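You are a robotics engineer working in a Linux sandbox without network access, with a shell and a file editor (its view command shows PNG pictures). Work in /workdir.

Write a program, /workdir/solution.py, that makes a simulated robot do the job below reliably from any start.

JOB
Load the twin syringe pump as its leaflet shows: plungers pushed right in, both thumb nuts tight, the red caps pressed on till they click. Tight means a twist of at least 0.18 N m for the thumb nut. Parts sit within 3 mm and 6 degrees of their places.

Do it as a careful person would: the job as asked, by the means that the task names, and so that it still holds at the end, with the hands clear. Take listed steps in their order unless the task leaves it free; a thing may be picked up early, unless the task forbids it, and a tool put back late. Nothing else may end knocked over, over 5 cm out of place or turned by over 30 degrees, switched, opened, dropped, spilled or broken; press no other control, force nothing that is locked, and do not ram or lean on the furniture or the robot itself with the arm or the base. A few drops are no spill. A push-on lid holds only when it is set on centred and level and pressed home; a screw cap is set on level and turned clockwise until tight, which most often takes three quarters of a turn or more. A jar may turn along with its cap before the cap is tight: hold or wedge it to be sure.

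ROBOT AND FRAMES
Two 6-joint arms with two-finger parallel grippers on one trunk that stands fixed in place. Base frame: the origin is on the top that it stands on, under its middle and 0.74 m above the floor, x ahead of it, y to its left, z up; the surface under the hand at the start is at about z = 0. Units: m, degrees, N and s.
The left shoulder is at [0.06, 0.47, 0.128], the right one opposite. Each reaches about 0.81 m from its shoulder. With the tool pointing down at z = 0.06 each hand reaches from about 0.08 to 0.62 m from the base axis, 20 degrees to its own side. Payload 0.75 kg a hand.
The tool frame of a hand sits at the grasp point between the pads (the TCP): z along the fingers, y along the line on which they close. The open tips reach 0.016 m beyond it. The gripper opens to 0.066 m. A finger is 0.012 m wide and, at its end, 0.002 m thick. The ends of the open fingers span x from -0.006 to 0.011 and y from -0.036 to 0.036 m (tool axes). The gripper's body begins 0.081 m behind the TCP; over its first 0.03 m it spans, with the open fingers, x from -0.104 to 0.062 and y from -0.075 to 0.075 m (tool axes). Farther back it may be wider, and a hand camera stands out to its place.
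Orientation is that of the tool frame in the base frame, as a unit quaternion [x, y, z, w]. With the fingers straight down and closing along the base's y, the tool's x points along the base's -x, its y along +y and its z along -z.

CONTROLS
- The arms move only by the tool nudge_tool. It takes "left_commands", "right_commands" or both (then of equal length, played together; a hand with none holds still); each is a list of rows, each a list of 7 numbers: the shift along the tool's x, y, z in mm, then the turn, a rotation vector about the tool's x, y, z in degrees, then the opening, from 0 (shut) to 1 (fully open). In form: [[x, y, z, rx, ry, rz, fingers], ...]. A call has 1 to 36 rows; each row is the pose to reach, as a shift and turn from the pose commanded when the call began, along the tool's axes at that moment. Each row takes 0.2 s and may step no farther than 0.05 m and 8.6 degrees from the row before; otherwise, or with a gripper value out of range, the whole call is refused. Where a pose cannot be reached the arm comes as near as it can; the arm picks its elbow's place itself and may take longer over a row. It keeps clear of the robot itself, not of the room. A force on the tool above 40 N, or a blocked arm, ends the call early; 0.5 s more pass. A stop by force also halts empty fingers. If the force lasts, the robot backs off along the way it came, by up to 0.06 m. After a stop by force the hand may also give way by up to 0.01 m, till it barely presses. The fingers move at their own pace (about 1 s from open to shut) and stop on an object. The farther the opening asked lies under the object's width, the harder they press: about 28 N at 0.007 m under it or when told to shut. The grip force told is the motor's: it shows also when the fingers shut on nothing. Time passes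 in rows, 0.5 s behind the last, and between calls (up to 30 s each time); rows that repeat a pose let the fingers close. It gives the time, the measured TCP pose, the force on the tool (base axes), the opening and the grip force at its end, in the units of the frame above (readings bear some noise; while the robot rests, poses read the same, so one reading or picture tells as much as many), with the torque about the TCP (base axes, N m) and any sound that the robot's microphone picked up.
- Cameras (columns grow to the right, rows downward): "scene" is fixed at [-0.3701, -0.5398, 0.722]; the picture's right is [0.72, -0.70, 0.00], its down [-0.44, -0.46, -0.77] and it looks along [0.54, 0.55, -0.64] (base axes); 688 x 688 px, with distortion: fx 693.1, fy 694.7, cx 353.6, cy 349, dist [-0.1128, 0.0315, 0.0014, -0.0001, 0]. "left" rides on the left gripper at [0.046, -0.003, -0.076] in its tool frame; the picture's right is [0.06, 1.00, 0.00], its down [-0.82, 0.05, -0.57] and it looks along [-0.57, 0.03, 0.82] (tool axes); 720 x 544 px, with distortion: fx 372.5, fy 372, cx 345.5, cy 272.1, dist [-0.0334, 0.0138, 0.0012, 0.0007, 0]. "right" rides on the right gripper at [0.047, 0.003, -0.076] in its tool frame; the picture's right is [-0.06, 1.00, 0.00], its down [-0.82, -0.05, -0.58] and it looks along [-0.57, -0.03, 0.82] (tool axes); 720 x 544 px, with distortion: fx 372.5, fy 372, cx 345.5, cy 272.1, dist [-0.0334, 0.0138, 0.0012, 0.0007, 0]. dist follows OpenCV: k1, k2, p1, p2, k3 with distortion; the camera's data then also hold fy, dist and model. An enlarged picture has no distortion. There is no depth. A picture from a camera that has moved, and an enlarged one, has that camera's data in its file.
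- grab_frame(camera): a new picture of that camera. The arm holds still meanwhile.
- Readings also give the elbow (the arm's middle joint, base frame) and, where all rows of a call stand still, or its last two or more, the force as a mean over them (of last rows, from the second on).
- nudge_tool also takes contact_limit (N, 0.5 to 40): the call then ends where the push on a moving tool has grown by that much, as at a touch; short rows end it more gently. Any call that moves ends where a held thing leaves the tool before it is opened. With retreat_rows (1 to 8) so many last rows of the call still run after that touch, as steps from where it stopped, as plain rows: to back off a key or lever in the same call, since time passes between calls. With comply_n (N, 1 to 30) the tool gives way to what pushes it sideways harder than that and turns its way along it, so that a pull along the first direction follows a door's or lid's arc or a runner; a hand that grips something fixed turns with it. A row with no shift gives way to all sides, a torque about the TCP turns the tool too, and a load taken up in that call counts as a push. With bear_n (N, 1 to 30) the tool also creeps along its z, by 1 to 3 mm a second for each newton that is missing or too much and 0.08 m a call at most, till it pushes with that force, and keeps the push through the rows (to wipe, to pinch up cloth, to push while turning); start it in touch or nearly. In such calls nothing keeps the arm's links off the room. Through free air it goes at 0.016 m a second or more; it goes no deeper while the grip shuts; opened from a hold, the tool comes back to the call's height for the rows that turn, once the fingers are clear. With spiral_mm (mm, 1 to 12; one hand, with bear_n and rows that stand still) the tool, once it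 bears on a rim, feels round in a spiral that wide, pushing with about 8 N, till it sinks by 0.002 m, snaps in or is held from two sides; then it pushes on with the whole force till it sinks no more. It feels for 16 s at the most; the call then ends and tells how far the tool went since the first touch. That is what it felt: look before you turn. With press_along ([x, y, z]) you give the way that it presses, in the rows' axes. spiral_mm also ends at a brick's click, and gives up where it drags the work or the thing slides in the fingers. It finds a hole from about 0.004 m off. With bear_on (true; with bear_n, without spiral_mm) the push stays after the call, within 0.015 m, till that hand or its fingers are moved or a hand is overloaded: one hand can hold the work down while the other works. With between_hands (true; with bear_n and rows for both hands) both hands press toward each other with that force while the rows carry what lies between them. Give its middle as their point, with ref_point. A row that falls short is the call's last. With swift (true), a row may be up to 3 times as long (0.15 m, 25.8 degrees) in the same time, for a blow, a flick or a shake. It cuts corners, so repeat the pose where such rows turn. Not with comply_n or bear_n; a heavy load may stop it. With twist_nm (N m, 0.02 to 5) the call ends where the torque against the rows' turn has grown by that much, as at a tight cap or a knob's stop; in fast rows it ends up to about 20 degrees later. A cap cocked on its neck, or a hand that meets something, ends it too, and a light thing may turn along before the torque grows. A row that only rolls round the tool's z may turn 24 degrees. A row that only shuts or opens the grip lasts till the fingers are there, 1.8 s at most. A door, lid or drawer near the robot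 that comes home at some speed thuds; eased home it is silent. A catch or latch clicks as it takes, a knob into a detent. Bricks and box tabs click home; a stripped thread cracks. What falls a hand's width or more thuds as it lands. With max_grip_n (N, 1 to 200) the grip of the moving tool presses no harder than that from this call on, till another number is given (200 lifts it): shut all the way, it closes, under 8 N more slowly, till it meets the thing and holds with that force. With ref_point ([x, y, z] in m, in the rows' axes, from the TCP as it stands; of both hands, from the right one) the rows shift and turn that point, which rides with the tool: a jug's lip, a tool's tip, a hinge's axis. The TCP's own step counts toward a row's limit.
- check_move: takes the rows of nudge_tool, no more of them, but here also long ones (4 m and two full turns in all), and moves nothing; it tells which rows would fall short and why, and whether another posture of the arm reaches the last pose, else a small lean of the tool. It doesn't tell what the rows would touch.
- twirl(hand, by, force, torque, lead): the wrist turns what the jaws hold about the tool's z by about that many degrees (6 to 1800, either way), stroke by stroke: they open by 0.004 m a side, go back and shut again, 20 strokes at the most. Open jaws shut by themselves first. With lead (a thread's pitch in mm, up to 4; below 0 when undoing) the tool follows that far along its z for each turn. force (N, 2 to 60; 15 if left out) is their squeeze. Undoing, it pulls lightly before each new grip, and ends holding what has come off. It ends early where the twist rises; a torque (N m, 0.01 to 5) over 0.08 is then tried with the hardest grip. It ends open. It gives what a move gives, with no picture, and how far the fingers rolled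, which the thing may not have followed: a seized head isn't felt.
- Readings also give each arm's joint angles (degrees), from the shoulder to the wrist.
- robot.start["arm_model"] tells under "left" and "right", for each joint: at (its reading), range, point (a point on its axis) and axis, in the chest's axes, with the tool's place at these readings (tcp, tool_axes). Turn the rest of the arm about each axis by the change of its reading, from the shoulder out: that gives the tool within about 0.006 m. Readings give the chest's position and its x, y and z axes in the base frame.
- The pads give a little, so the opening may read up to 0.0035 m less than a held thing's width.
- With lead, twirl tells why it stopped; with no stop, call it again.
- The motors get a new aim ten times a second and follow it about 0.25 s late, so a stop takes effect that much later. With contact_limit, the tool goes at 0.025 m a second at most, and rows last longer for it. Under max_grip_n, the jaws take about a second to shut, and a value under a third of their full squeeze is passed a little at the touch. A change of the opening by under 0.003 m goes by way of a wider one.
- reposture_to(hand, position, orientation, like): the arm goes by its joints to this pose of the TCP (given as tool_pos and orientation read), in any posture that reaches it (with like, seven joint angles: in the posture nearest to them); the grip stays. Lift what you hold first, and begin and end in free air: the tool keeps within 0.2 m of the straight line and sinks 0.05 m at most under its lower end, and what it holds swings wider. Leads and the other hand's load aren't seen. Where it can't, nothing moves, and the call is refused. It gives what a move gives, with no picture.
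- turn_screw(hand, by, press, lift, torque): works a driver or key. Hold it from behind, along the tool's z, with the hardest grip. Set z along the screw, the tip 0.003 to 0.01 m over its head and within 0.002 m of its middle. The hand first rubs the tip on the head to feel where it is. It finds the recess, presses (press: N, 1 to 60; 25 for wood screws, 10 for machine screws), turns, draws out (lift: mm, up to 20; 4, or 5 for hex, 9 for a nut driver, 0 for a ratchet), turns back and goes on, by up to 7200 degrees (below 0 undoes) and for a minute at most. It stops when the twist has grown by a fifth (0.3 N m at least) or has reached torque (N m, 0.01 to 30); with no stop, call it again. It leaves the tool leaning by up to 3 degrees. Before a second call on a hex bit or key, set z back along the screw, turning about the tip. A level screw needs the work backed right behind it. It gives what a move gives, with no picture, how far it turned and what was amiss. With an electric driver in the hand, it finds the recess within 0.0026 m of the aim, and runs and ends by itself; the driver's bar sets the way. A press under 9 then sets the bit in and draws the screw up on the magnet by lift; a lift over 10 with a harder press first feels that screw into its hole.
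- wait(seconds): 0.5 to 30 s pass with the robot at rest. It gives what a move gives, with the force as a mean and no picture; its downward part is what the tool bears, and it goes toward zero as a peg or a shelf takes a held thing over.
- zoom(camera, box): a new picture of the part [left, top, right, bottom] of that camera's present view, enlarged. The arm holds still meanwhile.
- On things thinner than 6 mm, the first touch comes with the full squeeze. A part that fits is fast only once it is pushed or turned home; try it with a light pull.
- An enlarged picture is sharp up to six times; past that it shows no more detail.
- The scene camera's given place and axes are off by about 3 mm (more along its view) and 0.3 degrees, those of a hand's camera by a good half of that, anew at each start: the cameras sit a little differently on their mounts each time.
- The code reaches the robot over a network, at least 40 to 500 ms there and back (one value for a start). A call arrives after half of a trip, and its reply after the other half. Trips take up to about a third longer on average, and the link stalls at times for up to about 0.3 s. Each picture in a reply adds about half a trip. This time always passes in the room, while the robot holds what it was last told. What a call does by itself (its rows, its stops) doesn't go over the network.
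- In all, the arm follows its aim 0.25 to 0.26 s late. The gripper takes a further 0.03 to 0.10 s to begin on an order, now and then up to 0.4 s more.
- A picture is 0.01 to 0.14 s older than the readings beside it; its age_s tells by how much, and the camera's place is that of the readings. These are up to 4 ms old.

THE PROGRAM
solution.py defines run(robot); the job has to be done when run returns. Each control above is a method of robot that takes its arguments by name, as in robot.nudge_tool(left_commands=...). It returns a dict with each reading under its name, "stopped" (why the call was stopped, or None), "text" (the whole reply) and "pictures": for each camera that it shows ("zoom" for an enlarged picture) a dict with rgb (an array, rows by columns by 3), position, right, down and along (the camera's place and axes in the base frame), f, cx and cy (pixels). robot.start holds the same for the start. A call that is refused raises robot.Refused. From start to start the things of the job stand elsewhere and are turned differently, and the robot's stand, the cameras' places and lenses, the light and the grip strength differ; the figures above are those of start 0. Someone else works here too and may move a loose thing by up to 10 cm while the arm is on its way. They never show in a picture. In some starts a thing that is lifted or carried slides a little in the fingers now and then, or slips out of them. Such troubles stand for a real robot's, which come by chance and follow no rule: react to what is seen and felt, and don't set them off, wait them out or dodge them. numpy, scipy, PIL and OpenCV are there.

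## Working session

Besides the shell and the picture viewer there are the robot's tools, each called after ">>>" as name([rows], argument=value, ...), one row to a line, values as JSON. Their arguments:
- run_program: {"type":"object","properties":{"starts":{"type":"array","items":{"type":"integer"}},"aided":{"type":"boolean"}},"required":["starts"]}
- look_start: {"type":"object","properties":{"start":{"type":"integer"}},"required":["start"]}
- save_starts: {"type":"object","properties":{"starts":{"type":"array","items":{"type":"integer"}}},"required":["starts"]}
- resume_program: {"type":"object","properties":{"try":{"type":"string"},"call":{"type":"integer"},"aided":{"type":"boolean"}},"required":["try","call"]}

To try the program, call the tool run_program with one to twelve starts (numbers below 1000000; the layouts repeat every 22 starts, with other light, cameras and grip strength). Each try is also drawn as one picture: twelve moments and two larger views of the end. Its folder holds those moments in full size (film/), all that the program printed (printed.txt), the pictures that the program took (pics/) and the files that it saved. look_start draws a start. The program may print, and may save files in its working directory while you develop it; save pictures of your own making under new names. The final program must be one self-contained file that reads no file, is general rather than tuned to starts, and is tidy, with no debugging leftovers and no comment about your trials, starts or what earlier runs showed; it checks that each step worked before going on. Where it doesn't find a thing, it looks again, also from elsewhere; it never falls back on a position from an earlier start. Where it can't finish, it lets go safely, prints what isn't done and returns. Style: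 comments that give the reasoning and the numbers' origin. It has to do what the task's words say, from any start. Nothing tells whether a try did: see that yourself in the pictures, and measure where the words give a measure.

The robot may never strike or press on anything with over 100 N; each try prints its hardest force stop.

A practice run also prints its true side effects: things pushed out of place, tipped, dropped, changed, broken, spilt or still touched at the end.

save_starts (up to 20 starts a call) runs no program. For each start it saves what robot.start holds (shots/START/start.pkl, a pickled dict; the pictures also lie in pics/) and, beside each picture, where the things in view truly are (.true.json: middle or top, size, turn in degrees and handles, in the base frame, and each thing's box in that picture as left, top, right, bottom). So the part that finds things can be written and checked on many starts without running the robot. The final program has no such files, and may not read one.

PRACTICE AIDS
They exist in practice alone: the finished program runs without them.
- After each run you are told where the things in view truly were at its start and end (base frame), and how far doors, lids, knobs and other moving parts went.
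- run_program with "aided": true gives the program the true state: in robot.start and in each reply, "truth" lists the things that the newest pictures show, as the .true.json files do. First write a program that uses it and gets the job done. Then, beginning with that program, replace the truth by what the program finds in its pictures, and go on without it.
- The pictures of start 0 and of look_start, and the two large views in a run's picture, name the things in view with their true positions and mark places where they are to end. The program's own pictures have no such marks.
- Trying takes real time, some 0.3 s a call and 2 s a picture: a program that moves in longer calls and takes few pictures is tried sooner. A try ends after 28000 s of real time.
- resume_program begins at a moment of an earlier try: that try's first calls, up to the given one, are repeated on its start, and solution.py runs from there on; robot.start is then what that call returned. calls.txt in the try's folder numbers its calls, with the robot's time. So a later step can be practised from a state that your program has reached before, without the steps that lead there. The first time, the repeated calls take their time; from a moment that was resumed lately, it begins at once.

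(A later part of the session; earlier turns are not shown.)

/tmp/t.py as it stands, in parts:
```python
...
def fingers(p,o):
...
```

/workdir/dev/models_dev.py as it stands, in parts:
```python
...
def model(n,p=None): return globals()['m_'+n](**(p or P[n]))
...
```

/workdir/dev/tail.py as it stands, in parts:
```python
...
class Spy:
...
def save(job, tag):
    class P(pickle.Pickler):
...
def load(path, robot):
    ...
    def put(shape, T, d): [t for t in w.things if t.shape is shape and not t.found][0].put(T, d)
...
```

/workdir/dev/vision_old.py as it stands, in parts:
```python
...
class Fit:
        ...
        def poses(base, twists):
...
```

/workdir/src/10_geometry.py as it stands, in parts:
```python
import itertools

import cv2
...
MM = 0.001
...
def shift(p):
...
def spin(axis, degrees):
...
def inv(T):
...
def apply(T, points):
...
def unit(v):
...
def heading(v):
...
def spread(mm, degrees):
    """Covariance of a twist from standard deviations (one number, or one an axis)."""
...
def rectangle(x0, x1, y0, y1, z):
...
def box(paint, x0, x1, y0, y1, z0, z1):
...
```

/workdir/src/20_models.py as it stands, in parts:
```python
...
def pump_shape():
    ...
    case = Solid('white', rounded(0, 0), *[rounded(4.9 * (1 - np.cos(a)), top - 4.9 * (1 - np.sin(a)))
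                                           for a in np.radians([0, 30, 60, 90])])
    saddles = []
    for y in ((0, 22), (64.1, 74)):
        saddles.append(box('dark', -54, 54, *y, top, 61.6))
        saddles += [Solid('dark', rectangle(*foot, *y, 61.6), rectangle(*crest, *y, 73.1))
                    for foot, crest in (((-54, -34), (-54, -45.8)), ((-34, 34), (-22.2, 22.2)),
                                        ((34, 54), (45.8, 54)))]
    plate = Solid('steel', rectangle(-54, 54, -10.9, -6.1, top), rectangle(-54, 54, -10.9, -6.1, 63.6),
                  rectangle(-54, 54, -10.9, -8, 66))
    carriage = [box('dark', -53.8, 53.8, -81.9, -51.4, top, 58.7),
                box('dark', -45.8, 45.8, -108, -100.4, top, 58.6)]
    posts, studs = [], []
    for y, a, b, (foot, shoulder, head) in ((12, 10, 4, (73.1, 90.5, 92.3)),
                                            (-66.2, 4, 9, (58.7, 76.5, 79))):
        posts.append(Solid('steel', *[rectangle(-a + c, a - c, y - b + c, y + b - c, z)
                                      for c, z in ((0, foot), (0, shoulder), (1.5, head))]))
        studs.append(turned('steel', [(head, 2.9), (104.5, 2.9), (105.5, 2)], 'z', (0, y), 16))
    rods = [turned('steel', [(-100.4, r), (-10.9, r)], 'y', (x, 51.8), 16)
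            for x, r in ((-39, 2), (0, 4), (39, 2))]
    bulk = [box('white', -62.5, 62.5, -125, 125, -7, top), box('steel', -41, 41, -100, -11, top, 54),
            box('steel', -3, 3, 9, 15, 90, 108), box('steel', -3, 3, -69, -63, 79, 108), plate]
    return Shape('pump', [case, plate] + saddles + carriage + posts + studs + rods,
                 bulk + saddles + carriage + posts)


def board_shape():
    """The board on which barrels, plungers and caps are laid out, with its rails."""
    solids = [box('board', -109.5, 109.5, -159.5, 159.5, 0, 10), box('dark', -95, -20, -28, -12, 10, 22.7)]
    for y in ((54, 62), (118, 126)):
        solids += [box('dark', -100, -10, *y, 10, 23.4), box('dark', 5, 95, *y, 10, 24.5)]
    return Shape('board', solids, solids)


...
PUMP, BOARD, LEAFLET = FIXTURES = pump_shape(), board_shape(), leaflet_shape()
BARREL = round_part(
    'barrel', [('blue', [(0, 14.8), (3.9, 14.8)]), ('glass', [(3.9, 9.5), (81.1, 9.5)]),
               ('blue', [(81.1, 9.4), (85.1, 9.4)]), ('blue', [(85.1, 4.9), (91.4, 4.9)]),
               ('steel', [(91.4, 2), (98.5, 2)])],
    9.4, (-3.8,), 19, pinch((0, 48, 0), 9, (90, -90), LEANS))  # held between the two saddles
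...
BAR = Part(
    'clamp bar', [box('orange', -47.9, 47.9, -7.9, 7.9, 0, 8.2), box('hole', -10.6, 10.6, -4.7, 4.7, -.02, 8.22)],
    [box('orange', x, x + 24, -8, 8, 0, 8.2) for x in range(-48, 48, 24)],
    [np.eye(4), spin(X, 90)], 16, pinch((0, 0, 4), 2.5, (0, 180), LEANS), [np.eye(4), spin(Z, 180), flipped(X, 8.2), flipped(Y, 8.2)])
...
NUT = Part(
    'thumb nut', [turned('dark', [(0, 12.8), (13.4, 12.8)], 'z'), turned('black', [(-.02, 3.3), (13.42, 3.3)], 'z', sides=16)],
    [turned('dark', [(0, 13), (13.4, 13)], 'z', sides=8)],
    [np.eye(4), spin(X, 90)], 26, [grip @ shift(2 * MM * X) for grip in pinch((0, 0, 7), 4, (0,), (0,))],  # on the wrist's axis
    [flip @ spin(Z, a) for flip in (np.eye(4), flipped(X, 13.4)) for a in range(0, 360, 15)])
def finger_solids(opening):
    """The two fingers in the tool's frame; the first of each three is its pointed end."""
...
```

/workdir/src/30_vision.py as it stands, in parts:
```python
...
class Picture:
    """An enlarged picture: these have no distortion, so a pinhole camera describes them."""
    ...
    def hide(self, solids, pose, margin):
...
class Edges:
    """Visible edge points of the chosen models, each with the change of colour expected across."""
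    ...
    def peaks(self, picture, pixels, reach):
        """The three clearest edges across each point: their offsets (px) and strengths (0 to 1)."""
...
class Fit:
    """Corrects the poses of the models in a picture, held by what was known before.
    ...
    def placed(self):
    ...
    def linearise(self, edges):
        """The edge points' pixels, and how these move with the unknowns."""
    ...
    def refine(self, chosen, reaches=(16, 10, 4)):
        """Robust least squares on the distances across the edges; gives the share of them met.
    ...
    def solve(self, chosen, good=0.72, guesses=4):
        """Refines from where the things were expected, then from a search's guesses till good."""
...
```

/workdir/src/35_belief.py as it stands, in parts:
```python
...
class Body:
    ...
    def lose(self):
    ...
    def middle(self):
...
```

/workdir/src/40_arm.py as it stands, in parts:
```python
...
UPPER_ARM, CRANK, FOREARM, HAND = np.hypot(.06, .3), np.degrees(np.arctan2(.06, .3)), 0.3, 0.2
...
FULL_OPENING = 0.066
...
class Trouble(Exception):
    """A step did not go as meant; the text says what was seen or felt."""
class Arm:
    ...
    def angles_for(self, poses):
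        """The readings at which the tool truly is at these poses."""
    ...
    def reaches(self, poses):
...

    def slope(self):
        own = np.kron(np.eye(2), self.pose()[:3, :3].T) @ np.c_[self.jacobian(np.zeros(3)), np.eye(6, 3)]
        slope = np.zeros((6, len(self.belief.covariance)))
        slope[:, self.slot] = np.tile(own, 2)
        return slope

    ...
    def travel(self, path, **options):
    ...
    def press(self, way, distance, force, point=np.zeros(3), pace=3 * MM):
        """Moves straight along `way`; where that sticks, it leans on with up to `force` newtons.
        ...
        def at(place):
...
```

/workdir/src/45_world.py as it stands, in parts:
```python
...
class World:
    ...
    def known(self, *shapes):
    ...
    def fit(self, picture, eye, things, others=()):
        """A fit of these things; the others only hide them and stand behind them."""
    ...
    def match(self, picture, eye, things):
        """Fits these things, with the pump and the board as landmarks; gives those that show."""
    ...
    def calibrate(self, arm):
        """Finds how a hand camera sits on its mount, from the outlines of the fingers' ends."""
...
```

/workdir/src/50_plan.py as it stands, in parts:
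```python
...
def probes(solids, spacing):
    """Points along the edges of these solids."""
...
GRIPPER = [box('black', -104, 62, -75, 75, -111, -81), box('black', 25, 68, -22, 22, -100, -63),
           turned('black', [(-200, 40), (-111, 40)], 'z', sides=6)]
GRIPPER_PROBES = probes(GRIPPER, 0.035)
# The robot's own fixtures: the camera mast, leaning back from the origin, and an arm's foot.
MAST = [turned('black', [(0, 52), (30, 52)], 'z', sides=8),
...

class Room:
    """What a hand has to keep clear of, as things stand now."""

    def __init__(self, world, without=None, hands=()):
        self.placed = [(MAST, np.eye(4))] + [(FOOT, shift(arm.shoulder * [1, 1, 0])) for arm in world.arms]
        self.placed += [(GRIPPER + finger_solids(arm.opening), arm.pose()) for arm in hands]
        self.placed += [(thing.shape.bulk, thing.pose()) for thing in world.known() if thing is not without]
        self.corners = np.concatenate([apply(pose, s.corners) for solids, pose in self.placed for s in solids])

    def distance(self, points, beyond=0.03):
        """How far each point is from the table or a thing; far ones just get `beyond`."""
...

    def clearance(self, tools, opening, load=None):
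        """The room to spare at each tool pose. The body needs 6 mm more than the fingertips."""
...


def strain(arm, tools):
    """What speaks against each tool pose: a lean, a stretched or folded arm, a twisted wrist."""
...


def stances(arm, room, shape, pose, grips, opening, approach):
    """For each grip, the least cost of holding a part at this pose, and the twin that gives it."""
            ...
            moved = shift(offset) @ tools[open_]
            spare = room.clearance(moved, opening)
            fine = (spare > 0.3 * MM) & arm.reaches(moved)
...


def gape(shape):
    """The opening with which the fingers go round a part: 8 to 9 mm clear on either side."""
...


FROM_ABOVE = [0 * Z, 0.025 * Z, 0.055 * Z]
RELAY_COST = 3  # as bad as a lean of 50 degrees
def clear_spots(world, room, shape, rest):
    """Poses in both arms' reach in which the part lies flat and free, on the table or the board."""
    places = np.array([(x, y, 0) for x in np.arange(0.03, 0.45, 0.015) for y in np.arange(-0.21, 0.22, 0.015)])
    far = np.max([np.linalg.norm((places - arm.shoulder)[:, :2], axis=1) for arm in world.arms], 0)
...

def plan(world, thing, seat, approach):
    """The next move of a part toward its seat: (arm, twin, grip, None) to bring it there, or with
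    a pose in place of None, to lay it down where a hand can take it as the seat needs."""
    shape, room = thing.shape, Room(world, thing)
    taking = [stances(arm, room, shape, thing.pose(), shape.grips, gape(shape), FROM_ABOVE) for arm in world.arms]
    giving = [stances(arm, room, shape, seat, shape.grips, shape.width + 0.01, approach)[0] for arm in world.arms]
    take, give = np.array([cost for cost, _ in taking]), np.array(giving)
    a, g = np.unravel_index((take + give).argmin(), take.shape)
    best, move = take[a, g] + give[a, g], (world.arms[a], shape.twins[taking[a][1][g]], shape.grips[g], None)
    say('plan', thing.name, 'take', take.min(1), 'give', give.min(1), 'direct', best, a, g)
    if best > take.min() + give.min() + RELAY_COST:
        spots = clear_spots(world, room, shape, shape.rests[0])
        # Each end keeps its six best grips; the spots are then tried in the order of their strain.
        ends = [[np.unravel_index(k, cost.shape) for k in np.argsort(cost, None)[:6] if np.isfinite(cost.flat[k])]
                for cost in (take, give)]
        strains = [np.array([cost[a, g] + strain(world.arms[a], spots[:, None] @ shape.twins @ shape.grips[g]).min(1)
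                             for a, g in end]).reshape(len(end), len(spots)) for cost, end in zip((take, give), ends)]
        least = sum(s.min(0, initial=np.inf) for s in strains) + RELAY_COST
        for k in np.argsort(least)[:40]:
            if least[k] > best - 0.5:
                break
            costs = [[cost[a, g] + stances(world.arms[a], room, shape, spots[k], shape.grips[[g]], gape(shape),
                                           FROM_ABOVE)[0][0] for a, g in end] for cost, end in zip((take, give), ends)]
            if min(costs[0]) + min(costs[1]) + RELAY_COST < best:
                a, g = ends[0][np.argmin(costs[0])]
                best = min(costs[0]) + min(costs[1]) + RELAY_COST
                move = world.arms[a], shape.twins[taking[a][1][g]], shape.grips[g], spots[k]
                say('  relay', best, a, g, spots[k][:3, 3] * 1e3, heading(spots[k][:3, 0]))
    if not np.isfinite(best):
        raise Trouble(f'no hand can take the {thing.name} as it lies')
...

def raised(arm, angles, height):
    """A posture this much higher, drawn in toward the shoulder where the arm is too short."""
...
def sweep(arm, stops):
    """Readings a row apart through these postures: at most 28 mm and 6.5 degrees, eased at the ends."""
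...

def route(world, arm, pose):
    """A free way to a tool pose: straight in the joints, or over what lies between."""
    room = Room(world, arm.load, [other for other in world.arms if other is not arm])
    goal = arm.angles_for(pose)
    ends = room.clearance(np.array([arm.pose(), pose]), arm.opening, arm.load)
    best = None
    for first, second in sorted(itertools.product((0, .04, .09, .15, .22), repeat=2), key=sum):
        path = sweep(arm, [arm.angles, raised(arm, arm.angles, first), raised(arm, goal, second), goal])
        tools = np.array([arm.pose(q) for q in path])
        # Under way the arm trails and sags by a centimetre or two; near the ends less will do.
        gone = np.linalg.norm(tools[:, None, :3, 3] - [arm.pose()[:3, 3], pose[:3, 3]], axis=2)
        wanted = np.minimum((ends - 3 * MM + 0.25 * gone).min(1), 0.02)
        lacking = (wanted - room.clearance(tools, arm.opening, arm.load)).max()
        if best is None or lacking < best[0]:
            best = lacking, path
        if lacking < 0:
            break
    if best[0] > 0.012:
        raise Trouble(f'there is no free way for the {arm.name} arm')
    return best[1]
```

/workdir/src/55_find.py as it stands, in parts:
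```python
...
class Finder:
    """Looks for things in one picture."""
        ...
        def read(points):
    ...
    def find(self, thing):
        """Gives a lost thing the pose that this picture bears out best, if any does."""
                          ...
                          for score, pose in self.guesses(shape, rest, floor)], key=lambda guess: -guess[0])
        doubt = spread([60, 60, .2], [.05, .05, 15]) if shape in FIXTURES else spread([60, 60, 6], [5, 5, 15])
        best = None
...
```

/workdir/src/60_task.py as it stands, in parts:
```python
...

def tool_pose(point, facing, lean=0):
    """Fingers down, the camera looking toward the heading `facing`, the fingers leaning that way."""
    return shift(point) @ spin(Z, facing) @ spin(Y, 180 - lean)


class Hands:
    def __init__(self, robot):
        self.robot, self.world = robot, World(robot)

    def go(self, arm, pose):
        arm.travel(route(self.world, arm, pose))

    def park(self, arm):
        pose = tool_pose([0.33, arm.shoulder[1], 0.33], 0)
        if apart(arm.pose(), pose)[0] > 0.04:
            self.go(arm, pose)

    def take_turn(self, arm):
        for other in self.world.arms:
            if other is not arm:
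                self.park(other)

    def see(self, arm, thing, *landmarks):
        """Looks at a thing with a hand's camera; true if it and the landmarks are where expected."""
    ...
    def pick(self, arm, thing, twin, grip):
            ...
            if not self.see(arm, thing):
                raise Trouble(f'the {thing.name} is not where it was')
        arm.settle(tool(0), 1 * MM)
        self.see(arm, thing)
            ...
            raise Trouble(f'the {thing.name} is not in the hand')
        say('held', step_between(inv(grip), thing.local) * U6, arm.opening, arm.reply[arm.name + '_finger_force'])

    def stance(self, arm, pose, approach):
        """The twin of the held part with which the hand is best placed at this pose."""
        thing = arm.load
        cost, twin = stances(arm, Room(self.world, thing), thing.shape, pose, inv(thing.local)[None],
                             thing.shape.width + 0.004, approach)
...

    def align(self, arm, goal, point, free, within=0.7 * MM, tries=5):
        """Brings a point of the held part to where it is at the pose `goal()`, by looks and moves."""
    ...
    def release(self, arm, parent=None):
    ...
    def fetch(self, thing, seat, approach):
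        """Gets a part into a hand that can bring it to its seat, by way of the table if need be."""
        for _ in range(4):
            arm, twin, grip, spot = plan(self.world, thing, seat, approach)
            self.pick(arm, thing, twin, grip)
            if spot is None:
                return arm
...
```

View /tmp/a.png

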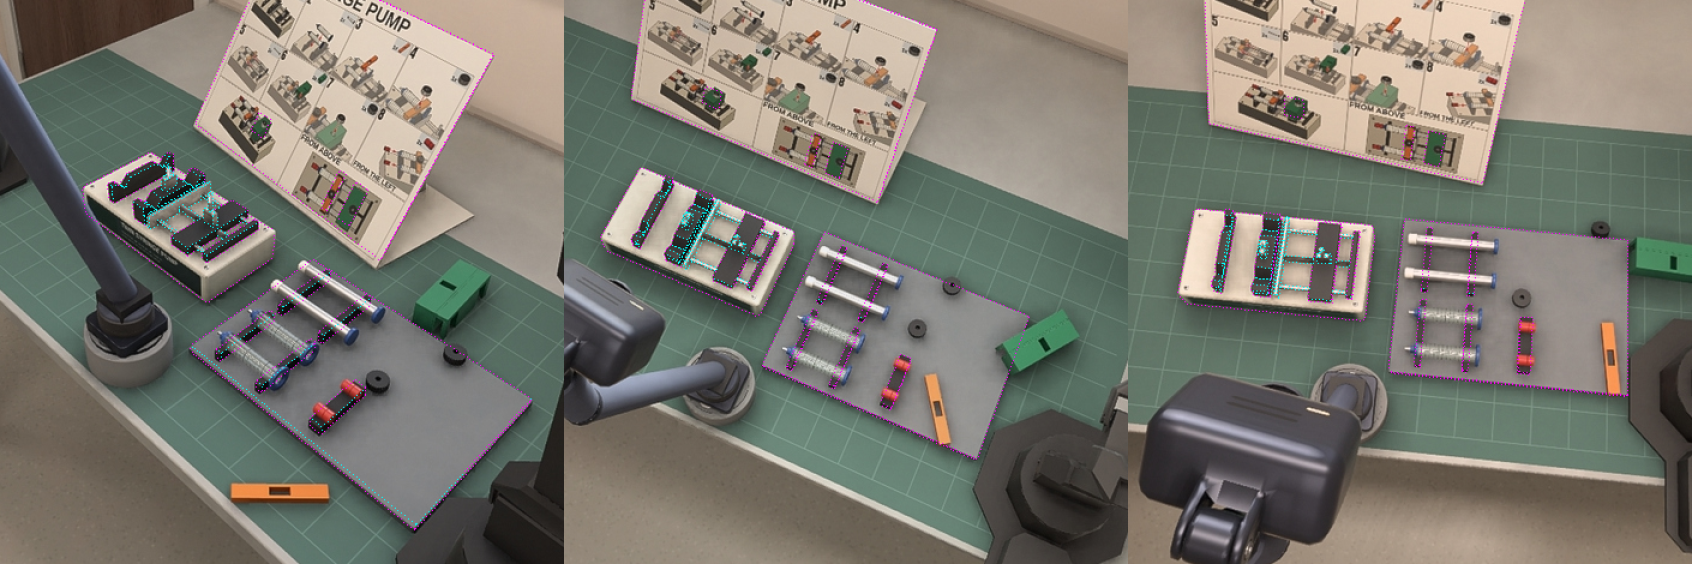

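```bash
cd /workdir && grep -ho '{"name": "parts board[^}]*}' shots/*/pics/*.true.json | head -2; cat > dev/faces.py <<'E'
# measures how far each face of a model truly lies from the model.  faces.py SHAPE run1 run2 .. (uses v/*.pkl)
exec(open('/workdir/dev/lib.py').read())
say=lambda *a:None
shape=globals()[sys.argv[1]]; SH={s.name:s for s in list(globals().values()) if isinstance(s,Shape)}
groups={}; gid=[]
for i,s in enumerate(shape.solids):
    g=[]
    for f,n in enumerate(s.normals):
        many=len(s.normals)>14
        ax=np.abs(s.normals[0]).argmax()
        key=(i,'side%d'%round(n[ax]*3)) if many and f>1 and shape is not PUMP or many and i>0 and f>1 else (i,'%+.1f %+.1f %+.1f @%.1f'%(*n,s.offsets[f]*1e3))
        g.append(groups.setdefault(key,len(groups)))
    gid.append(np.array(g))
G=len(groups); H=np.zeros((G,G)); b=np.zeros(G); N=0
files=[f for r in sys.argv[2:] for f in sorted(glob.glob(f'/workdir/runs/{r}*/v/*.pkl'))]
for fn in files:
    d=pickle.load(open(fn,'rb'))
    for k,(name,T,_,seen,par) in enumerate(d['things']):
        if name!=shape.name or not seen: continue
        p=Picture(dict(d['shot'],rgb=cv2.imdecode(d['jpg'],1)[...,::-1]))
        if d['opening'] is not None: p.hide(finger_solids(d['opening']),inv(d['mount']),int(p.f/70))
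        th=[(shape.solids,T)]+[(SH[t[0]].solids,t[1]) for j,t in enumerate(d['things']) if j!=k]
        mv=np.zeros((len(th),6,6)); mv[0]=np.sqrt(spread(1.0,0.7)); fit=Fit(p,th,mv)
        if fit.refine([0],(4,))<0.6 or fit.count[0]<60: continue
        e=Edges(p,fit.placed(),[0],5.); u,flow=fit.linearise(e); off,st=e.peaks(p,u,6)
        w=st*np.exp(-.5*(off/3)**2); j=w.argmax(1); off=off[np.arange(len(j)),j]; w=w.max(1)*e.weight
        pose=fit.placed()[0][1]; P=apply(pose,e.points); J=np.zeros((len(P),G))
        g3=np.einsum('na,nak->nk',e.across,np.concatenate([np.tile(np.eye(2),(len(P),1,1)),-(P[:,:2]/P[:,2:])[...,None]],2))*p.f/P[:,2:]@pose[:3,:3]
        done=np.zeros(len(P),bool)
        for s,g in zip(shape.solids,gid):
            D=e.points@s.normals.T-s.offsets; on=np.flatnonzero((np.abs(D.max(1))<2e-6)&((np.abs(D)<2e-6).sum(1)>=2)&~done); done[on]=True
            for n in on:
                f=np.argsort(-D[n])[:2]; m=g3[n]@np.linalg.pinv(s.normals[f],1e-3)*MM
                np.add.at(J[n],g[f],m)
        A=np.c_[np.einsum('nak,na->nk',flow,e.across),J]; M=(A.T*w)@A; v=(A.T*w)@off
        M[:6,:6]+=np.eye(6); K=np.linalg.solve(M[:6,:6],M[:6,6:]); H+=M[6:,6:]-M[6:,:6]@K; b+=v[6:]-K.T@v[:6]; N+=1
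R=H+np.eye(G)*np.median(np.diag(H)[np.diag(H)>0])*0.03; x=np.linalg.solve(R,b); print(N,'pictures')
last=None
for (i,k),g in groups.items():
    if H[g,g]>20 and abs(x[g])>0.12:
        print(('\n%d %s: '%(i,shape.solids[i].paint) if i!=last else '')+'[%s] %+.2f '%(k,x[g]),end=''); last=i
print()
E
export OMP_NUM_THREADS=1 OPENBLAS_NUM_THREADS=1; python dev/faces.py BOARD 008 013;python dev/faces.py PUMP 008 013; python dev/faces.py BARREL 008 013
```

```text
{"name": "parts board", "centre": [0.189, -0.196, 0.013], "size": [0.32, 0.22, 0.025], "yaw": -92.0, "tilt": 0, "foot_top_z": [0.0, 0.025]}
{"name": "parts board", "centre": [0.189, -0.196, 0.013], "size": [0.32, 0.22, 0.025], "yaw": -92.0, "tilt": 0, "foot_top_z": [0.0, 0.025], "box": [209, -12, 578, 124]}
29 pictures

0 board: [+0.0 +0.0 +1.0 @10.0] -1.07 [+0.0 -1.0 +0.0 @159.5] +0.14 [+0.0 +1.0 +0.0 @159.5] +0.16 
1 dark: [-0.0 -0.0 -1.0 @-10.0] +0.37 [+0.0 +0.0 +1.0 @22.7] -0.12 [+1.0 +0.0 +0.0 @-20.0] -0.20 [+0.0 +1.0 +0.0 @-12.0] -0.14 [-1.0 +0.0 +0.0 @95.0] -0.12 
2 dark: [-0.0 -0.0 -1.0 @-10.0] +0.13 [+0.0 -1.0 +0.0 @-54.0] -0.16 [+1.0 +0.0 +0.0 @-10.0] -0.22 [-1.0 +0.0 +0.0 @100.0] -0.21 
3 dark: [-0.0 -0.0 -1.0 @-10.0] +0.14 [+0.0 -1.0 +0.0 @-54.0] -0.12 
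4 dark: [-0.0 -0.0 -1.0 @-10.0] +0.34 [+0.0 +0.0 +1.0 @23.4] +0.13 [+1.0 +0.0 +0.0 @-10.0] -0.13 [+0.0 +1.0 +0.0 @126.0] -0.15 [-1.0 +0.0 +0.0 @100.0] -0.18 
5 dark: [-0.0 -0.0 -1.0 @-10.0] +0.21 
23 pictures

0 white: [-0.0 -0.0 -1.0 @0.0] +0.73 [-1.0 +0.0 +0.3 @70.9] -0.15 [+1.0 +0.0 +0.3 @70.9] +0.26 [+0.0 -0.7 +0.7 @118.3] -0.27 
1 steel: [+0.0 +0.0 +1.0 @66.0] +0.33 [+0.0 -1.0 +0.0 @10.9] -0.99 [+0.0 +0.8 +0.6 @34.7] +0.82 
2 dark: [-0.0 -0.0 -1.0 @-45.4] +0.21 [+0.0 +0.0 +1.0 @61.6] -0.22 [+0.0 +1.0 +0.0 @22.0] -0.23 [-1.0 +0.0 +0.0 @54.0] -0.22 
3 dark: [+0.0 +0.0 +1.0 @73.1] -0.16 [+0.7 +0.0 +0.7 @20.4] +0.17 [-1.0 +0.0 +0.0 @54.0] -0.15 
4 dark: [-0.0 -0.0 -1.0 @-61.6] -0.48 [+0.0 -1.0 +0.0 @0.0] +0.22 [+0.7 +0.0 +0.7 @67.8] +0.15 
5 dark: [+1.0 +0.0 +0.0 @54.0] -0.13 [+0.0 +1.0 +0.0 @22.0] -0.14 
6 dark: [-0.0 -0.0 -1.0 @-45.4] +0.24 [+0.0 +0.0 +1.0 @61.6] +0.14 [-1.0 +0.0 +0.0 @54.0] -0.25 
7 dark: [+0.7 +0.0 +0.7 @20.4] +0.13 [-1.0 +0.0 +0.0 @54.0] -0.16 
8 dark: [+0.7 +0.0 +0.7 @67.8] +0.15 
10 dark: [-0.0 -0.0 -1.0 @-45.4] -0.12 [+0.0 +0.0 +1.0 @58.7] -0.15 [+0.0 +1.0 +0.0 @-51.4] +0.17 
11 dark: [+0.0 +0.0 +1.0 @58.6] -0.18 [+0.0 -1.0 +0.0 @108.0] +0.30 [+0.0 +1.0 +0.0 @-100.4] +0.24 
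12 steel: [+0.0 +1.0 +0.0 @16.0] +0.19 
15 steel: [side0] -0.25 [side2] -0.22 
17 steel: [side0] -0.14 
33 pictures

0 blue: [side0] +0.12 
2 blue: [side0] +0.17 
3 blue: [+0.0 -1.0 +0.0 @-85.1] -0.15 [-0.0 +1.0 -0.0 @91.4] -0.18 [side0] +0.12 
```

```bash
cd /workdir && python - <<'E'
p='src/20_models.py'; s=open(p).read()
s=s.replace("""box('board', -109.5, 109.5, -159.5, 159.5, 0, 10), box('dark', -95, -20, -28, -12, 10, 22.7)]""","""box('board', -109.6, 109.6, -159.7, 159.7, 0, 9.7), box('dark', -95, -20, -28, -12, 9.7, 23.3)]""")
s=s.replace("""box('dark', -100, -10, *y, 10, 23.4), box('dark', 5, 95, *y, 10, 24.5)]""","""box('dark', -100, -10, *y, 9.7, 24.1), box('dark', 5, 95, *y, 9.7, 25.1)]""")
s=s.replace("""rectangle(-54, 54, -10.9, -6.1, top), rectangle(-54, 54, -10.9, -6.1, 63.6),
                  rectangle(-54, 54, -10.9, -8, 66))""","""rectangle(-54, 54, -10.1, -6.1, top), rectangle(-54, 54, -10.1, -6.1, 64.5),
                  rectangle(-54, 54, -10.1, -7.5, 66.3))""")
s=s.replace("[(-100.4, r), (-10.9, r)]","[(-100.4, r), (-10.1, r)]")
open(p,'w').write(s)
p='src/55_find.py'; s=open(p).read()
s=s.replace("if shape in FIXTURES else spread([60, 60, 6], [5, 5, 15])","if shape in (PUMP, BOARD) else spread([60, 60, 6], [5, 5, 15])")
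open(p,'w').write(s)
p='src/50_plan.py'; s=open(p).read()
s=s.replace('''def raised(arm''','''def tool_pose(point, facing, lean=0):
    """Fingers down, the camera looking toward the heading `facing`, the fingers leaning that way."""
    return shift(point) @ spin(Z, facing) @ spin(Y, 180 - lean)


def lookout(world, point, distance):
    """The arm and tool pose from which a hand's camera best sees a point, well above its fingers."""
    room, choices = Room(world), []
    for arm in (arm for arm in world.arms if arm.load is None):
        sighted = apply(arm.eye.local, distance * unit([0, -0.36, 1]))
        tools = np.array([tool_pose(point, facing, lean) @ shift(-sighted)
                          for facing in range(0, 360, 20) for lean in (-25, -10, 5, 20)])
        cost = strain(arm, tools) + np.where(room.clearance(tools, FULL_OPENING) > 0.02, 0, np.inf)
        cost += np.abs(arm.angles_for(tools) - arm.angles).max(1) / 60
        choices.append((cost.min(), arm, tools[cost.argmin()]))
    cost, arm, tool = min(choices, key=lambda choice: choice[0])
    return (arm, tool) if np.isfinite(cost) else None


def raised(arm''')
open(p,'w').write(s)
p='src/60_task.py'; s=open(p).read()
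a=s.index("def tool_pose"); b=s.index("class Hands")
s=s[:a]+s[b:]
s=s.replace('''    def see(self''','''    def scan(self, eye, things, points=None):
        """One picture, searched for those of these things that are lost; true if none is left."""
        world = self.world
        picture = world.picture(eye, points, closest=6)
        world.match(picture, eye, [])
        finder = Finder(world, picture, eye)
        return all([thing.found or finder.find(thing) for thing in things])

    def scan_from_above(self, things, point, distance):
        view = lookout(self.world, np.r_[point[:2], 0.01], distance)
        if view:
            self.take_turn(view[0])
            view[0].grip(FULL_OPENING)
            self.go(*view)
            return self.scan(view[0].eye, things)

    def search(self, things, near=None):
        """Looks for lost things: where one was last, with the scene camera, then all over the table."""
        world = self.world
        if near is not None and self.scan_from_above(things, near, 0.27):
            return
        for arm in world.arms:
            self.park(arm)
        for y0, y1 in ((-500, 50), (-100, 450)) if world.known() else ((-500, 450),):
            if self.scan(world.scene, things, box('mat', -50, 480, y0, y1, 0, 60).corners):
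                return
        # Till the leaflet is known, the hands stay higher than its top.
        distance = 0.33 if world.known(LEAFLET) else 0.42
        for y, x in itertools.product((-0.36, -0.18, 0, 0.18, 0.36), (0.28, 0.08)):
            if self.scan_from_above(things, np.array([x, y]), distance):
                return
        raise Trouble('not found: ' + ', '.join(thing.name for thing in things if not thing.found))

    def survey(self):
        world = self.world
        for arm in world.arms:
            arm.grip(FULL_OPENING)
            arm.travel(sweep(arm, [arm.angles, raised(arm, arm.angles, max(0.33 - arm.pose()[2, 3], 0.01))]))
        for arm in world.arms:
            self.park(arm)
            world.calibrate(arm)
        self.search(world.things[:3])
        self.search(world.things[3:])

    def see(self''')
s=s.replace('''        for _ in range(4):
            arm, twin, grip, spot = plan(self.world, thing, seat, approach)
            self.pick(arm, thing, twin, grip)
''','''        for _ in range(6):
            arm, twin, grip, spot = plan(self.world, thing, seat, approach)
            if not self.pick(arm, thing, twin, grip):
                last = thing.middle()
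                thing.lose()
                self.search([thing], last)
                continue
''')
s=s.replace('''                raise Trouble(f'the {thing.name} is not where it was')
''','''                return False
''')
s=s.replace('''arm.reply[arm.name + '_finger_force'])
''','''arm.reply[arm.name + '_finger_force'])
        return True
''')
open(p,'w').write(s)
E
cat > dev/x1.py <<'E'
def status(job,thing,tag=''):
    T=inv(job.world.pump.pose())@thing.pose(); say('  ==',tag,thing.name,T[:3,3]*1e3,'y',T[:3,1]*57.3,'z',T[:3,2]*57.3)
def S(*p): return shift(np.array(p)*MM)
def down(job,thing,seat,gap,point,force=4,keep=False):
    w=job.world; app=[0*Z,.02*Z,.05*Z]
    arm=job.fetch(thing,w.pump.pose()@seat,app); tw=job.stance(arm,w.pump.pose()@seat,app)
    goal=lambda h=0: shift(h*MM*Z)@w.pump.pose()@seat@tw
    job.go(arm,goal(gap+25)@inv(thing.local))
    job.align(arm,lambda:goal(gap+15),point,Z,4*MM,2)
    job.align(arm,lambda:goal(gap),point,Z)
    save(job,'aligned '+thing.name)
    if keep: return arm
    left=(thing.pose()-goal())[2,3]
    arm.press(-Z,left+2*MM,force,apply(thing.local,point))
    job.see(arm,thing,w.pump); status(job,thing,'pressed')
    job.release(arm,w.pump); job.see(arm,thing,w.pump); status(job,thing,'released')
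def begin(robot):
    job=Hands(Spy(robot)); job.survey(); return job
E
cat > dev/x3.py <<'E'
def run(robot):
    job=begin(robot); w=job.world
    for thing,x in zip(w.known(BARREL),(-34,34)):
        save(job,'barrel'); down(job,thing,S(x,-5.5,75),10,np.zeros(3))
    save(job,'bar'); down(job,w.known(BAR)[0],S(0,12,84.5),24,np.zeros(3))
    save(job,'nut'); arm=down(job,w.known(NUT)[0],S(0,12,93),16,np.zeros(3),keep=True)
    save(job,'end')
E
./build.sh dev/x1.py dev/x3.py; cp /tmp/t3.py dev/t_find.py
```

```text
(no output)
```

>>> run_program(starts=[0], aided=true)

```text
start 0: the program crashed; ended at 167 s after 99 calls; force stops 0; side effects: sp bar is still touched; picture: runs/015_start0/film.png
truly, at the start (base frame, m): syringe pump middle [0.18, 0.12, 0.056], turned -90.0 degrees; syringe barrel middle [0.08, -0.114, 0.029], turned -95.0 degrees; plunger middle [0.185, -0.116, 0.029], turned -94.0 degrees; syringe barrel middle [0.13, -0.113, 0.029], turned -93.0 degrees; plunger middle [0.235, -0.116, 0.029], turned -78.0 degrees; clamp bar middle [-0.011, -0.247, 0.005], turned -135.0 degrees; pusher yoke middle [0.332, -0.216, 0.017], turned 94.0 degrees; tip cap middle [0.08, -0.225, 0.029], turned 0.0 degrees; thumb nut middle [0.161, -0.234, 0.017], turned -99.0 degrees; tip cap middle [0.125, -0.225, 0.029], turned 0.0 degrees; thumb nut middle [0.256, -0.271, 0.017], turned 79.0 degrees; green collection tube middle [0.399, -0.552, 0.043], turned -90.0 degrees; red collection tube middle [0.355, -0.552, 0.043], turned -90.0 degrees; vacuum gauge middle [0.449, -0.552, 0.03], turned -90.0 degrees; blue collection tube middle [0.311, -0.552, 0.043], turned -90.0 degrees; extraction cartridge middle [0.399, -0.6, 0.043],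 turned -90.0 degrees
truly, at the end (base frame, m): syringe pump middle [0.18, 0.12, 0.056], turned -90.0 degrees; syringe barrel middle [0.146, 0.164, 0.082], turned -180.0 degrees; plunger middle [0.185, -0.116, 0.029], turned -82.0 degrees; syringe barrel middle [0.214, 0.164, 0.082], turned -180.0 degrees; plunger middle [0.235, -0.116, 0.029], turned -74.0 degrees; clamp bar middle [-0.011, -0.249, 0.055], turned -134.0 degrees; pusher yoke middle [0.332, -0.216, 0.017], turned 94.0 degrees; tip cap middle [0.08, -0.225, 0.029], turned 0.0 degrees; thumb nut middle [0.161, -0.234, 0.017], turned -99.0 degrees; tip cap middle [0.125, -0.225, 0.029], turned 0.0 degrees; thumb nut middle [0.256, -0.271, 0.017], turned 79.0 degrees; parts board middle [0.16, -0.205, 0.013], turned -90.0 degrees
Traceback (most recent call last):
  File "solution.py", line 1634, in run
    save(job,'bar'); down(job,w.known(BAR)[0],S(0,12,84.5),24,np.zeros(3))
                     ~~~~^^^^^^^^^^^^^^^^^^^^^^^^^^^^^^^^^^^^^^^^^^^^^^^^^
  File "solution.py", line 1614, in down
    arm=job.fetch(thing,w.pump.pose()@seat,app); tw=job.stance(arm,w.pump.pose()@seat,app)
  File "solution.py", line 1520, in fetch
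    self.lay_down(arm, spot)
    ~~~~~~~~~~~~~^^^^^^^^^^^
  File "solution.py", line 1502, in lay_down
    self.go(arm, shift(0.04 * Z) @ spot @ inv(thing.local))
    ~~~~~~~^^^^^^^^^^^^^^^^^^^^^^^^^^^^^^^^^^^^^^^^^^^^^^^^
  File "solution.py", line 1388, in go
    arm.travel(route(self.world, arm, pose))
               ~~~~~^^^^^^^^^^^^^^^^^^^^^^^
  File "solution.py", line 1223, in route
    raise Trouble(f'there is no free way for the {arm.name} arm')
<run_path>.Trouble: there is no free way for the right arm
```

```bash
cd /workdir && tail -12 runs/015_start0/log.txt | cut -c1-200; cat > dev/off.py <<'E'
import glob,os
os.environ['OMP_NUM_THREADS']='1'
for f in sorted(glob.glob('/workdir/src/[0-9]*.py'))+['/workdir/dev/tail.py','/workdir/dev/x1.py']: exec(compile(open(f).read(),f,'exec'))
say=print
class NoRobot: start=None; Refused=Exception
def ck(run,n): return load(glob.glob(f'/workdir/runs/{run}*/ck/{n}.pkl')[0],Spy(NoRobot()))
E
ls runs/015_start0/ck; cat > /tmp/t5.py <<'E'
exec(open('/workdir/dev/off.py').read())
job=ck('015',sys.argv[1]); w=job.world; bar=w.known(BAR)[0]
print(w.things[2].pose())
t=time.time(); arm,tw,g,spot=plan(w,bar,w.pump.pose()@S(0,12,84.5),[0*Z,.02*Z,.05*Z]); print(time.time()-t)
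arm.angles=arm.angles_for(shift(.05*Z)@bar.pose()@tw@g); arm.opening=.016; bar.put(shift(.05*Z)@bar.pose()@tw,spread(1,1),arm); arm.load=bar
spot=spot@job.stance(arm,spot,FROM_ABOVE); pose=shift(.04*Z)@spot@inv(bar.local); print(arm.angles,arm.angles_for(pose),pose)
room=Room(w,bar,[w.left]); goal=arm.angles_for(pose)
for a,b in ((0,0),(.09,.09),(.15,.15)):
    path=sweep(arm,[arm.angles,raised(arm,arm.angles,a),raised(arm,goal,b),goal]); tools=np.array([arm.pose(q) for q in path])
    print(room.clearance(tools,arm.opening,bar)*1e3)
E
python /tmp/t5.py $(ls runs/015_start0/ck | grep pkl | sort -n | tail -1 | cut -d. -f1)
```

```text
[78]   == pressed barrel [34.  -6.  74.9] y [-0.1 57.3  0.1] z [-0.5 -0.1 57.3]
[81] look left pump 0.87/247 board 0.79/96 barre 0.84/133 cam [ 0.4 -0.2 -0.1 -0.   0.  -0.1] 0.3s
[81]   == released barrel [34.  -5.7 75.1] y [ 0.1 57.3  0.2] z [ 0.3 -0.2 57.3]
[81] CHECKPOINT bar
[81] plan clamp bar take [inf 0.1] give [0.3 inf] direct inf 0 0
[81]   relay 6.893850062920515 1 29 [75. 60.  0.] 119.99999999999999
[81]   relay 6.893850062920514 1 29 [75. 60.  0.] -59.99999999999999
[86] look right board 0.62/111 clamp 0.95/100 cam [ -2.7 -10.6  -8.5   4.1  -0.7   1.8] 0.8s
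[88] look right board 0.54/103 clamp 0.97/139 cam [-1.1 -1.8  2.2 -0.1  0.3  0.2] 0.6s
[92] look right board 0.59/56 clamp 0.96/167 cam [-0.6 -0.7  1.  -0.2  0.1  0.1] 0.5s
[99] look right board 0.54/127 clamp 0.96/134 cam [ 0.8  1.3 -2.4  0.3  0.1 -0. ] 0.7s
[99] held [ 1.5 -0.1 -0.7 -0.7 -0.3 -0.2] 0.0148 28.4
10.pkl
31.pkl
42.pkl
69.pkl
81.pkl
start
[[ 1.   0.1 -0.   0.3]
 [-0.1  1.   0.   0.1]
 [ 0.  -0.   1.   0. ]
 [ 0.   0.   0.   1. ]]
plan clamp bar take [inf 0.1] give [0.3 inf] direct inf 0 0
  relay 6.893850062920515 1 29 [75. 60.  0.] 119.99999999999999
  relay 6.893850062920514 1 29 [75. 60.  0.] -59.99999999999999
10.991062879562378
[112.4  -8.5 132.4  -5.   65.7 -20.7] [ 90.5  48.7  46.2  -4.9  93.7 -29.5] [[ 0.5 -0.9  0.1  0.1]
 [-0.9 -0.5 -0.2  0.1]
 [ 0.2  0.  -1.   0.1]
 [ 0.   0.   0.   1. ]]
[ 24.   24.   24.    6.7 -18.3 -22.7 -13.   -8.9 -21.3 -24.1 -25.5 -25.4 -25.5  -6.    5.8  11.3]
[ 24.   24.   24.   24.   24.   24.   15.   -7.  -17.6 -25.9 -14.8  -6.   -8.6 -21.2 -14.   -0.8   0.9   7.5   3.    8.7  11.3]
[ 24.   24.   24.   24.   24.   24.   24.   24.   24.   11.1  -2.3 -11.2 -21.6 -24.4 -12.7 -20.9  -7.5   7.3   8.9   4.6  -0.5   7.    3.9   9.   11.3]
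```

```bash
cd /workdir && python - <<'E'
p='src/10_geometry.py'; s=open(p).read()
s=s.replace("import itertools\n","import functools\nimport itertools\n")
open(p,'w').write(s)
p='src/40_arm.py'; s=open(p).read()
s=s.replace('''    def slope(self):
        own''','''    def forearms(self, poses):
        """Points along the forearm for each of these tool poses."""
        yaw, lean = np.radians(self.angles_for(poses)[:, :2] + [0, CRANK]).T
        elbow = self.shoulder + UPPER_ARM * np.c_[np.sin(lean) * np.cos(yaw), np.sin(lean) * np.sin(yaw), np.cos(lean)]
        return np.linspace(elbow, poses[:, :3, 3] - HAND * poses[:, :3, 2], 7, axis=1)

    def slope(self):
        own''')
open(p,'w').write(s)
p='src/50_plan.py'; s=open(p).read()
a=s.index("    def clearance(self"); b=s.index("def strain")
s=s[:a]+'''    def clearance(self, arm, tools, opening, load=None):
        """The room to spare at each tool pose. The body needs 6 mm more than the fingertips."""
        solids, points = hand_model(round(opening, 3))
        margin = 6 * MM * np.clip(-points[:, 2] / 0.08, 0, 1)
        if load is not None:
            carried = apply(load.local, probes(load.shape.bulk, 0.012))
            points, margin = np.r_[points, carried], np.r_[margin, np.zeros(len(carried))]
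        spare = (self.distance(apply(tools, points)) - margin).min(1)
        spare = np.minimum(spare, self.distance(arm.forearms(tools), 0.07).min(1) - 0.04)
        near = np.linalg.norm(self.corners - tools[:, None, :3, 3], axis=2).min(0) < 0.17
        if near.any():
            corners = apply(np.linalg.inv(tools), self.corners[near])
            for solid in solids:
                spare = np.minimum(spare, solid.distance(corners).min(1) - 4 * MM * (solid in GRIPPER))
        return spare


'''+s[b:]
s=s.replace("GRIPPER_PROBES = probes(GRIPPER, 0.035)\n","")
s=s.replace('''

class Room:''','''

@functools.cache
def hand_model(opening):
    """The solids of a hand, and points on them that lie closest together at the fingertips."""
    fingers = finger_solids(opening)
    return fingers + GRIPPER, np.r_[probes(fingers[0::3], 0.008), probes(fingers[1::3] + fingers[2::3], 0.025),
                                    probes(GRIPPER, 0.035)]


class Room:''')
s=s.replace("room.clearance(moved, opening)","room.clearance(arm, moved, opening)").replace("room.clearance(tools, FULL","room.clearance(arm, tools, FULL")
s=s.replace("np.arange(0.03, 0.45, 0.015)","np.arange(0.13, 0.45, 0.015)")
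s=s.replace('''    """Poses in both arms' reach in which the part lies flat and free, on the table or the board."""''','''    """Poses in which the part lies flat and free, in both arms' reach and well ahead of the mast."""''')
a=s.index("def route")
s=s[:a]+'''def route(world, arm, pose):
    """A free way to a tool pose: straight in the joints, over what lies between, or round the mast."""
    room = Room(world, arm.load, [other for other in world.arms if other is not arm])
    goal = arm.angles_for(pose)
    ends = room.clearance(arm, np.array([arm.pose(), pose]), arm.opening, arm.load)
    best, heights = None, (0, .04, .09, .15, .22)
    for first, second, detour in sorted(itertools.product(heights, heights, (0, .1)), key=sum):
        stops = [arm.angles, raised(arm, arm.angles, first), raised(arm, goal, second), goal]
        if detour:
            halfway = arm.pose((stops[1] + stops[2]) / 2)
            halfway[0, 3] = 0.2  # between the mast and the leaflet
            stops.insert(2, arm.angles_for(halfway))
        path = sweep(arm, stops)
        tools = np.array([arm.pose(q) for q in path])
        # Under way the arm trails and sags by a centimetre or two; near the ends less will do.
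        gone = np.linalg.norm(tools[:, None, :3, 3] - [arm.pose()[:3, 3], pose[:3, 3]], axis=2)
        wanted = np.minimum((ends - 3 * MM + 0.25 * gone).min(1), 0.02)
        lacking = (wanted - room.clearance(arm, tools, arm.opening, arm.load)).max()
        if best is None or lacking < best[0]:
            best = lacking, path
        if lacking < 0:
            break
    if best[0] > 0.012:
        raise Trouble(f'there is no free way for the {arm.name} arm')
    return best[1]
'''
open(p,'w').write(s)
E
sed -i 's/room.clearance(tools/room.clearance(arm,tools/' /tmp/t5.py; echo 'print(len(route(w,arm,pose)))' >> /tmp/t5.py; python /tmp/t5.py 81
```

```text
[[ 1.   0.1 -0.   0.3]
 [-0.1  1.   0.   0.1]
 [ 0.  -0.   1.   0. ]
 [ 0.   0.   0.   1. ]]
plan clamp bar take [inf 0.1] give [0.3 inf] direct inf 0 0Traceback (most recent call last):
  File "/tmp/t5.py", line 4, in <module>
    t=time.time(); arm,tw,g,spot=plan(w,bar,w.pump.pose()@S(0,12,84.5),[0*Z,.02*Z,.05*Z]); print(time.time()-t)
                                 ~~~~^^^^^^^^^^^^^^^^^^^^^^^^^^^^^^^^^^^^^^^^^^^^^^^^^^^^
  File "/workdir/src/50_plan.py", line 169, in plan
    raise Trouble(f'no hand can take the {thing.name} as it lies')
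Trouble: no hand can take the clamp bar as it lies
```

```bash
cd /workdir && python - <<'E'
p='src/50_plan.py'; s=open(p).read()
a=s.index("def stances"); b=s.index("def gape")
s=s[:a]+'''def stances(arm, room, tools, opening, approach):
    """The cost of each tool pose, counting the room on its approach. The first axis lists choices
    of which one is enough, so only the three least strained are checked."""
    cost = strain(arm, tools)
    np.put_along_axis(cost, np.argsort(cost, 0)[3:], np.inf, 0)
    for offset in approach:
        open_ = np.isfinite(cost)
        if open_.any():
            moved = shift(offset) @ tools[open_]
            spare = room.clearance(arm, moved, opening)
            fine = (spare > 0.3 * MM) & arm.reaches(moved)
            cost[open_] += np.where(fine, np.maximum(1 - spare / (4 * MM), 0) ** 2, np.inf)
    return cost


'''+s[b:]
a=s.index("def plan"); b=s.index("def tool_pose")
s=s[:a]+'''def plan(world, thing, seat, approach):
    """The next move of a part toward its seat: (arm, twin, grip, None) to bring it there, or with
    a pose in place of None, to lay it down where a hand can take it as the seat needs."""
    shape, room = thing.shape, Room(world, thing)
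    holds = shape.twins[:, None] @ shape.grips
    taking = np.array([stances(arm, room, thing.pose() @ holds, gape(shape), FROM_ABOVE) for arm in world.arms])
    give = np.array([stances(arm, room, seat @ holds, shape.width + 0.01, approach).min(0) for arm in world.arms])
    take = taking.min(1)
    a, g = np.unravel_index((take + give).argmin(), take.shape)
    best, spot = take[a, g] + give[a, g], None
    say('plan', thing.name, 'take', take.min(1), 'give', give.min(1), 'direct', best, a, g)
    if best > take.min() + give.min() + RELAY_COST:
        spots = clear_spots(world, room, shape, shape.rests[0])
        # Each end keeps its five best grips, and the cost of each at every spot.
        ends = [np.transpose(np.unravel_index(np.argsort(cost, None)[:5], cost.shape)) for cost in (take, give)]
        first, second = [np.array([cost[i, k] + stances(world.arms[i], room, spots @ holds[:, k, None], gape(shape),
                                                        FROM_ABOVE[::2]).min(0) for i, k in end])
                         for cost, end in zip((take, give), ends)]
        total = first.min(0) + second.min(0) + RELAY_COST
        if total.min(initial=np.inf) < best:
            k = total.argmin()
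            best, spot, (a, g) = total[k], spots[k], ends[0][first[:, k].argmin()]
            say('  relay', best, a, g, spot[:3, 3] * 1e3, heading(spot[:3, 0]), len(spots), np.isfinite(total).sum())
    if not np.isfinite(best):
        raise Trouble(f'no hand can take the {thing.name} as it lies')
    return world.arms[a], shape.twins[taking[a, :, g].argmin()], shape.grips[g], spot


'''+s[b:]
s=s.replace("np.arange(0.13, 0.45, 0.015) for y in np.arange(-0.21, 0.22, 0.015)","np.arange(0.13, 0.45, 0.015) for y in np.arange(-0.21, 0.22, 0.03)")
open(p,'w').write(s)
p='src/60_task.py'; s=open(p).read()
a=s.index("        cost, twin = stances"); b=s.index("    def align")
s=s[:a]+'''        tools = pose @ thing.shape.twins @ inv(thing.local)
        cost = stances(arm, Room(self.world, thing), tools, thing.shape.width + 0.004, approach)
        if not np.isfinite(cost.min()):
            raise Trouble(f'the {thing.name} sits in the hand so that it cannot go to its place')
        return thing.shape.twins[cost.argmin()]

'''+s[b:]
open(p,'w').write(s)
E
python /tmp/t5.py 81
```

```text
[[ 1.   0.1 -0.   0.3]
 [-0.1  1.   0.   0.1]
 [ 0.  -0.   1.   0. ]
 [ 0.   0.   0.   1. ]]
plan clamp bar take [inf 0.1] give [0.3 inf] direct inf 0 0Traceback (most recent call last):
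  File "/tmp/t5.py", line 4, in <module>
    t=time.time(); arm,tw,g,spot=plan(w,bar,w.pump.pose()@S(0,12,84.5),[0*Z,.02*Z,.05*Z]); print(time.time()-t)
                                 ~~~~^^^^^^^^^^^^^^^^^^^^^^^^^^^^^^^^^^^^^^^^^^^^^^^^^^^^
  File "/workdir/src/50_plan.py", line 164, in plan
    raise Trouble(f'no hand can take the {thing.name} as it lies')
Trouble: no hand can take the clamp bar as it lies
```

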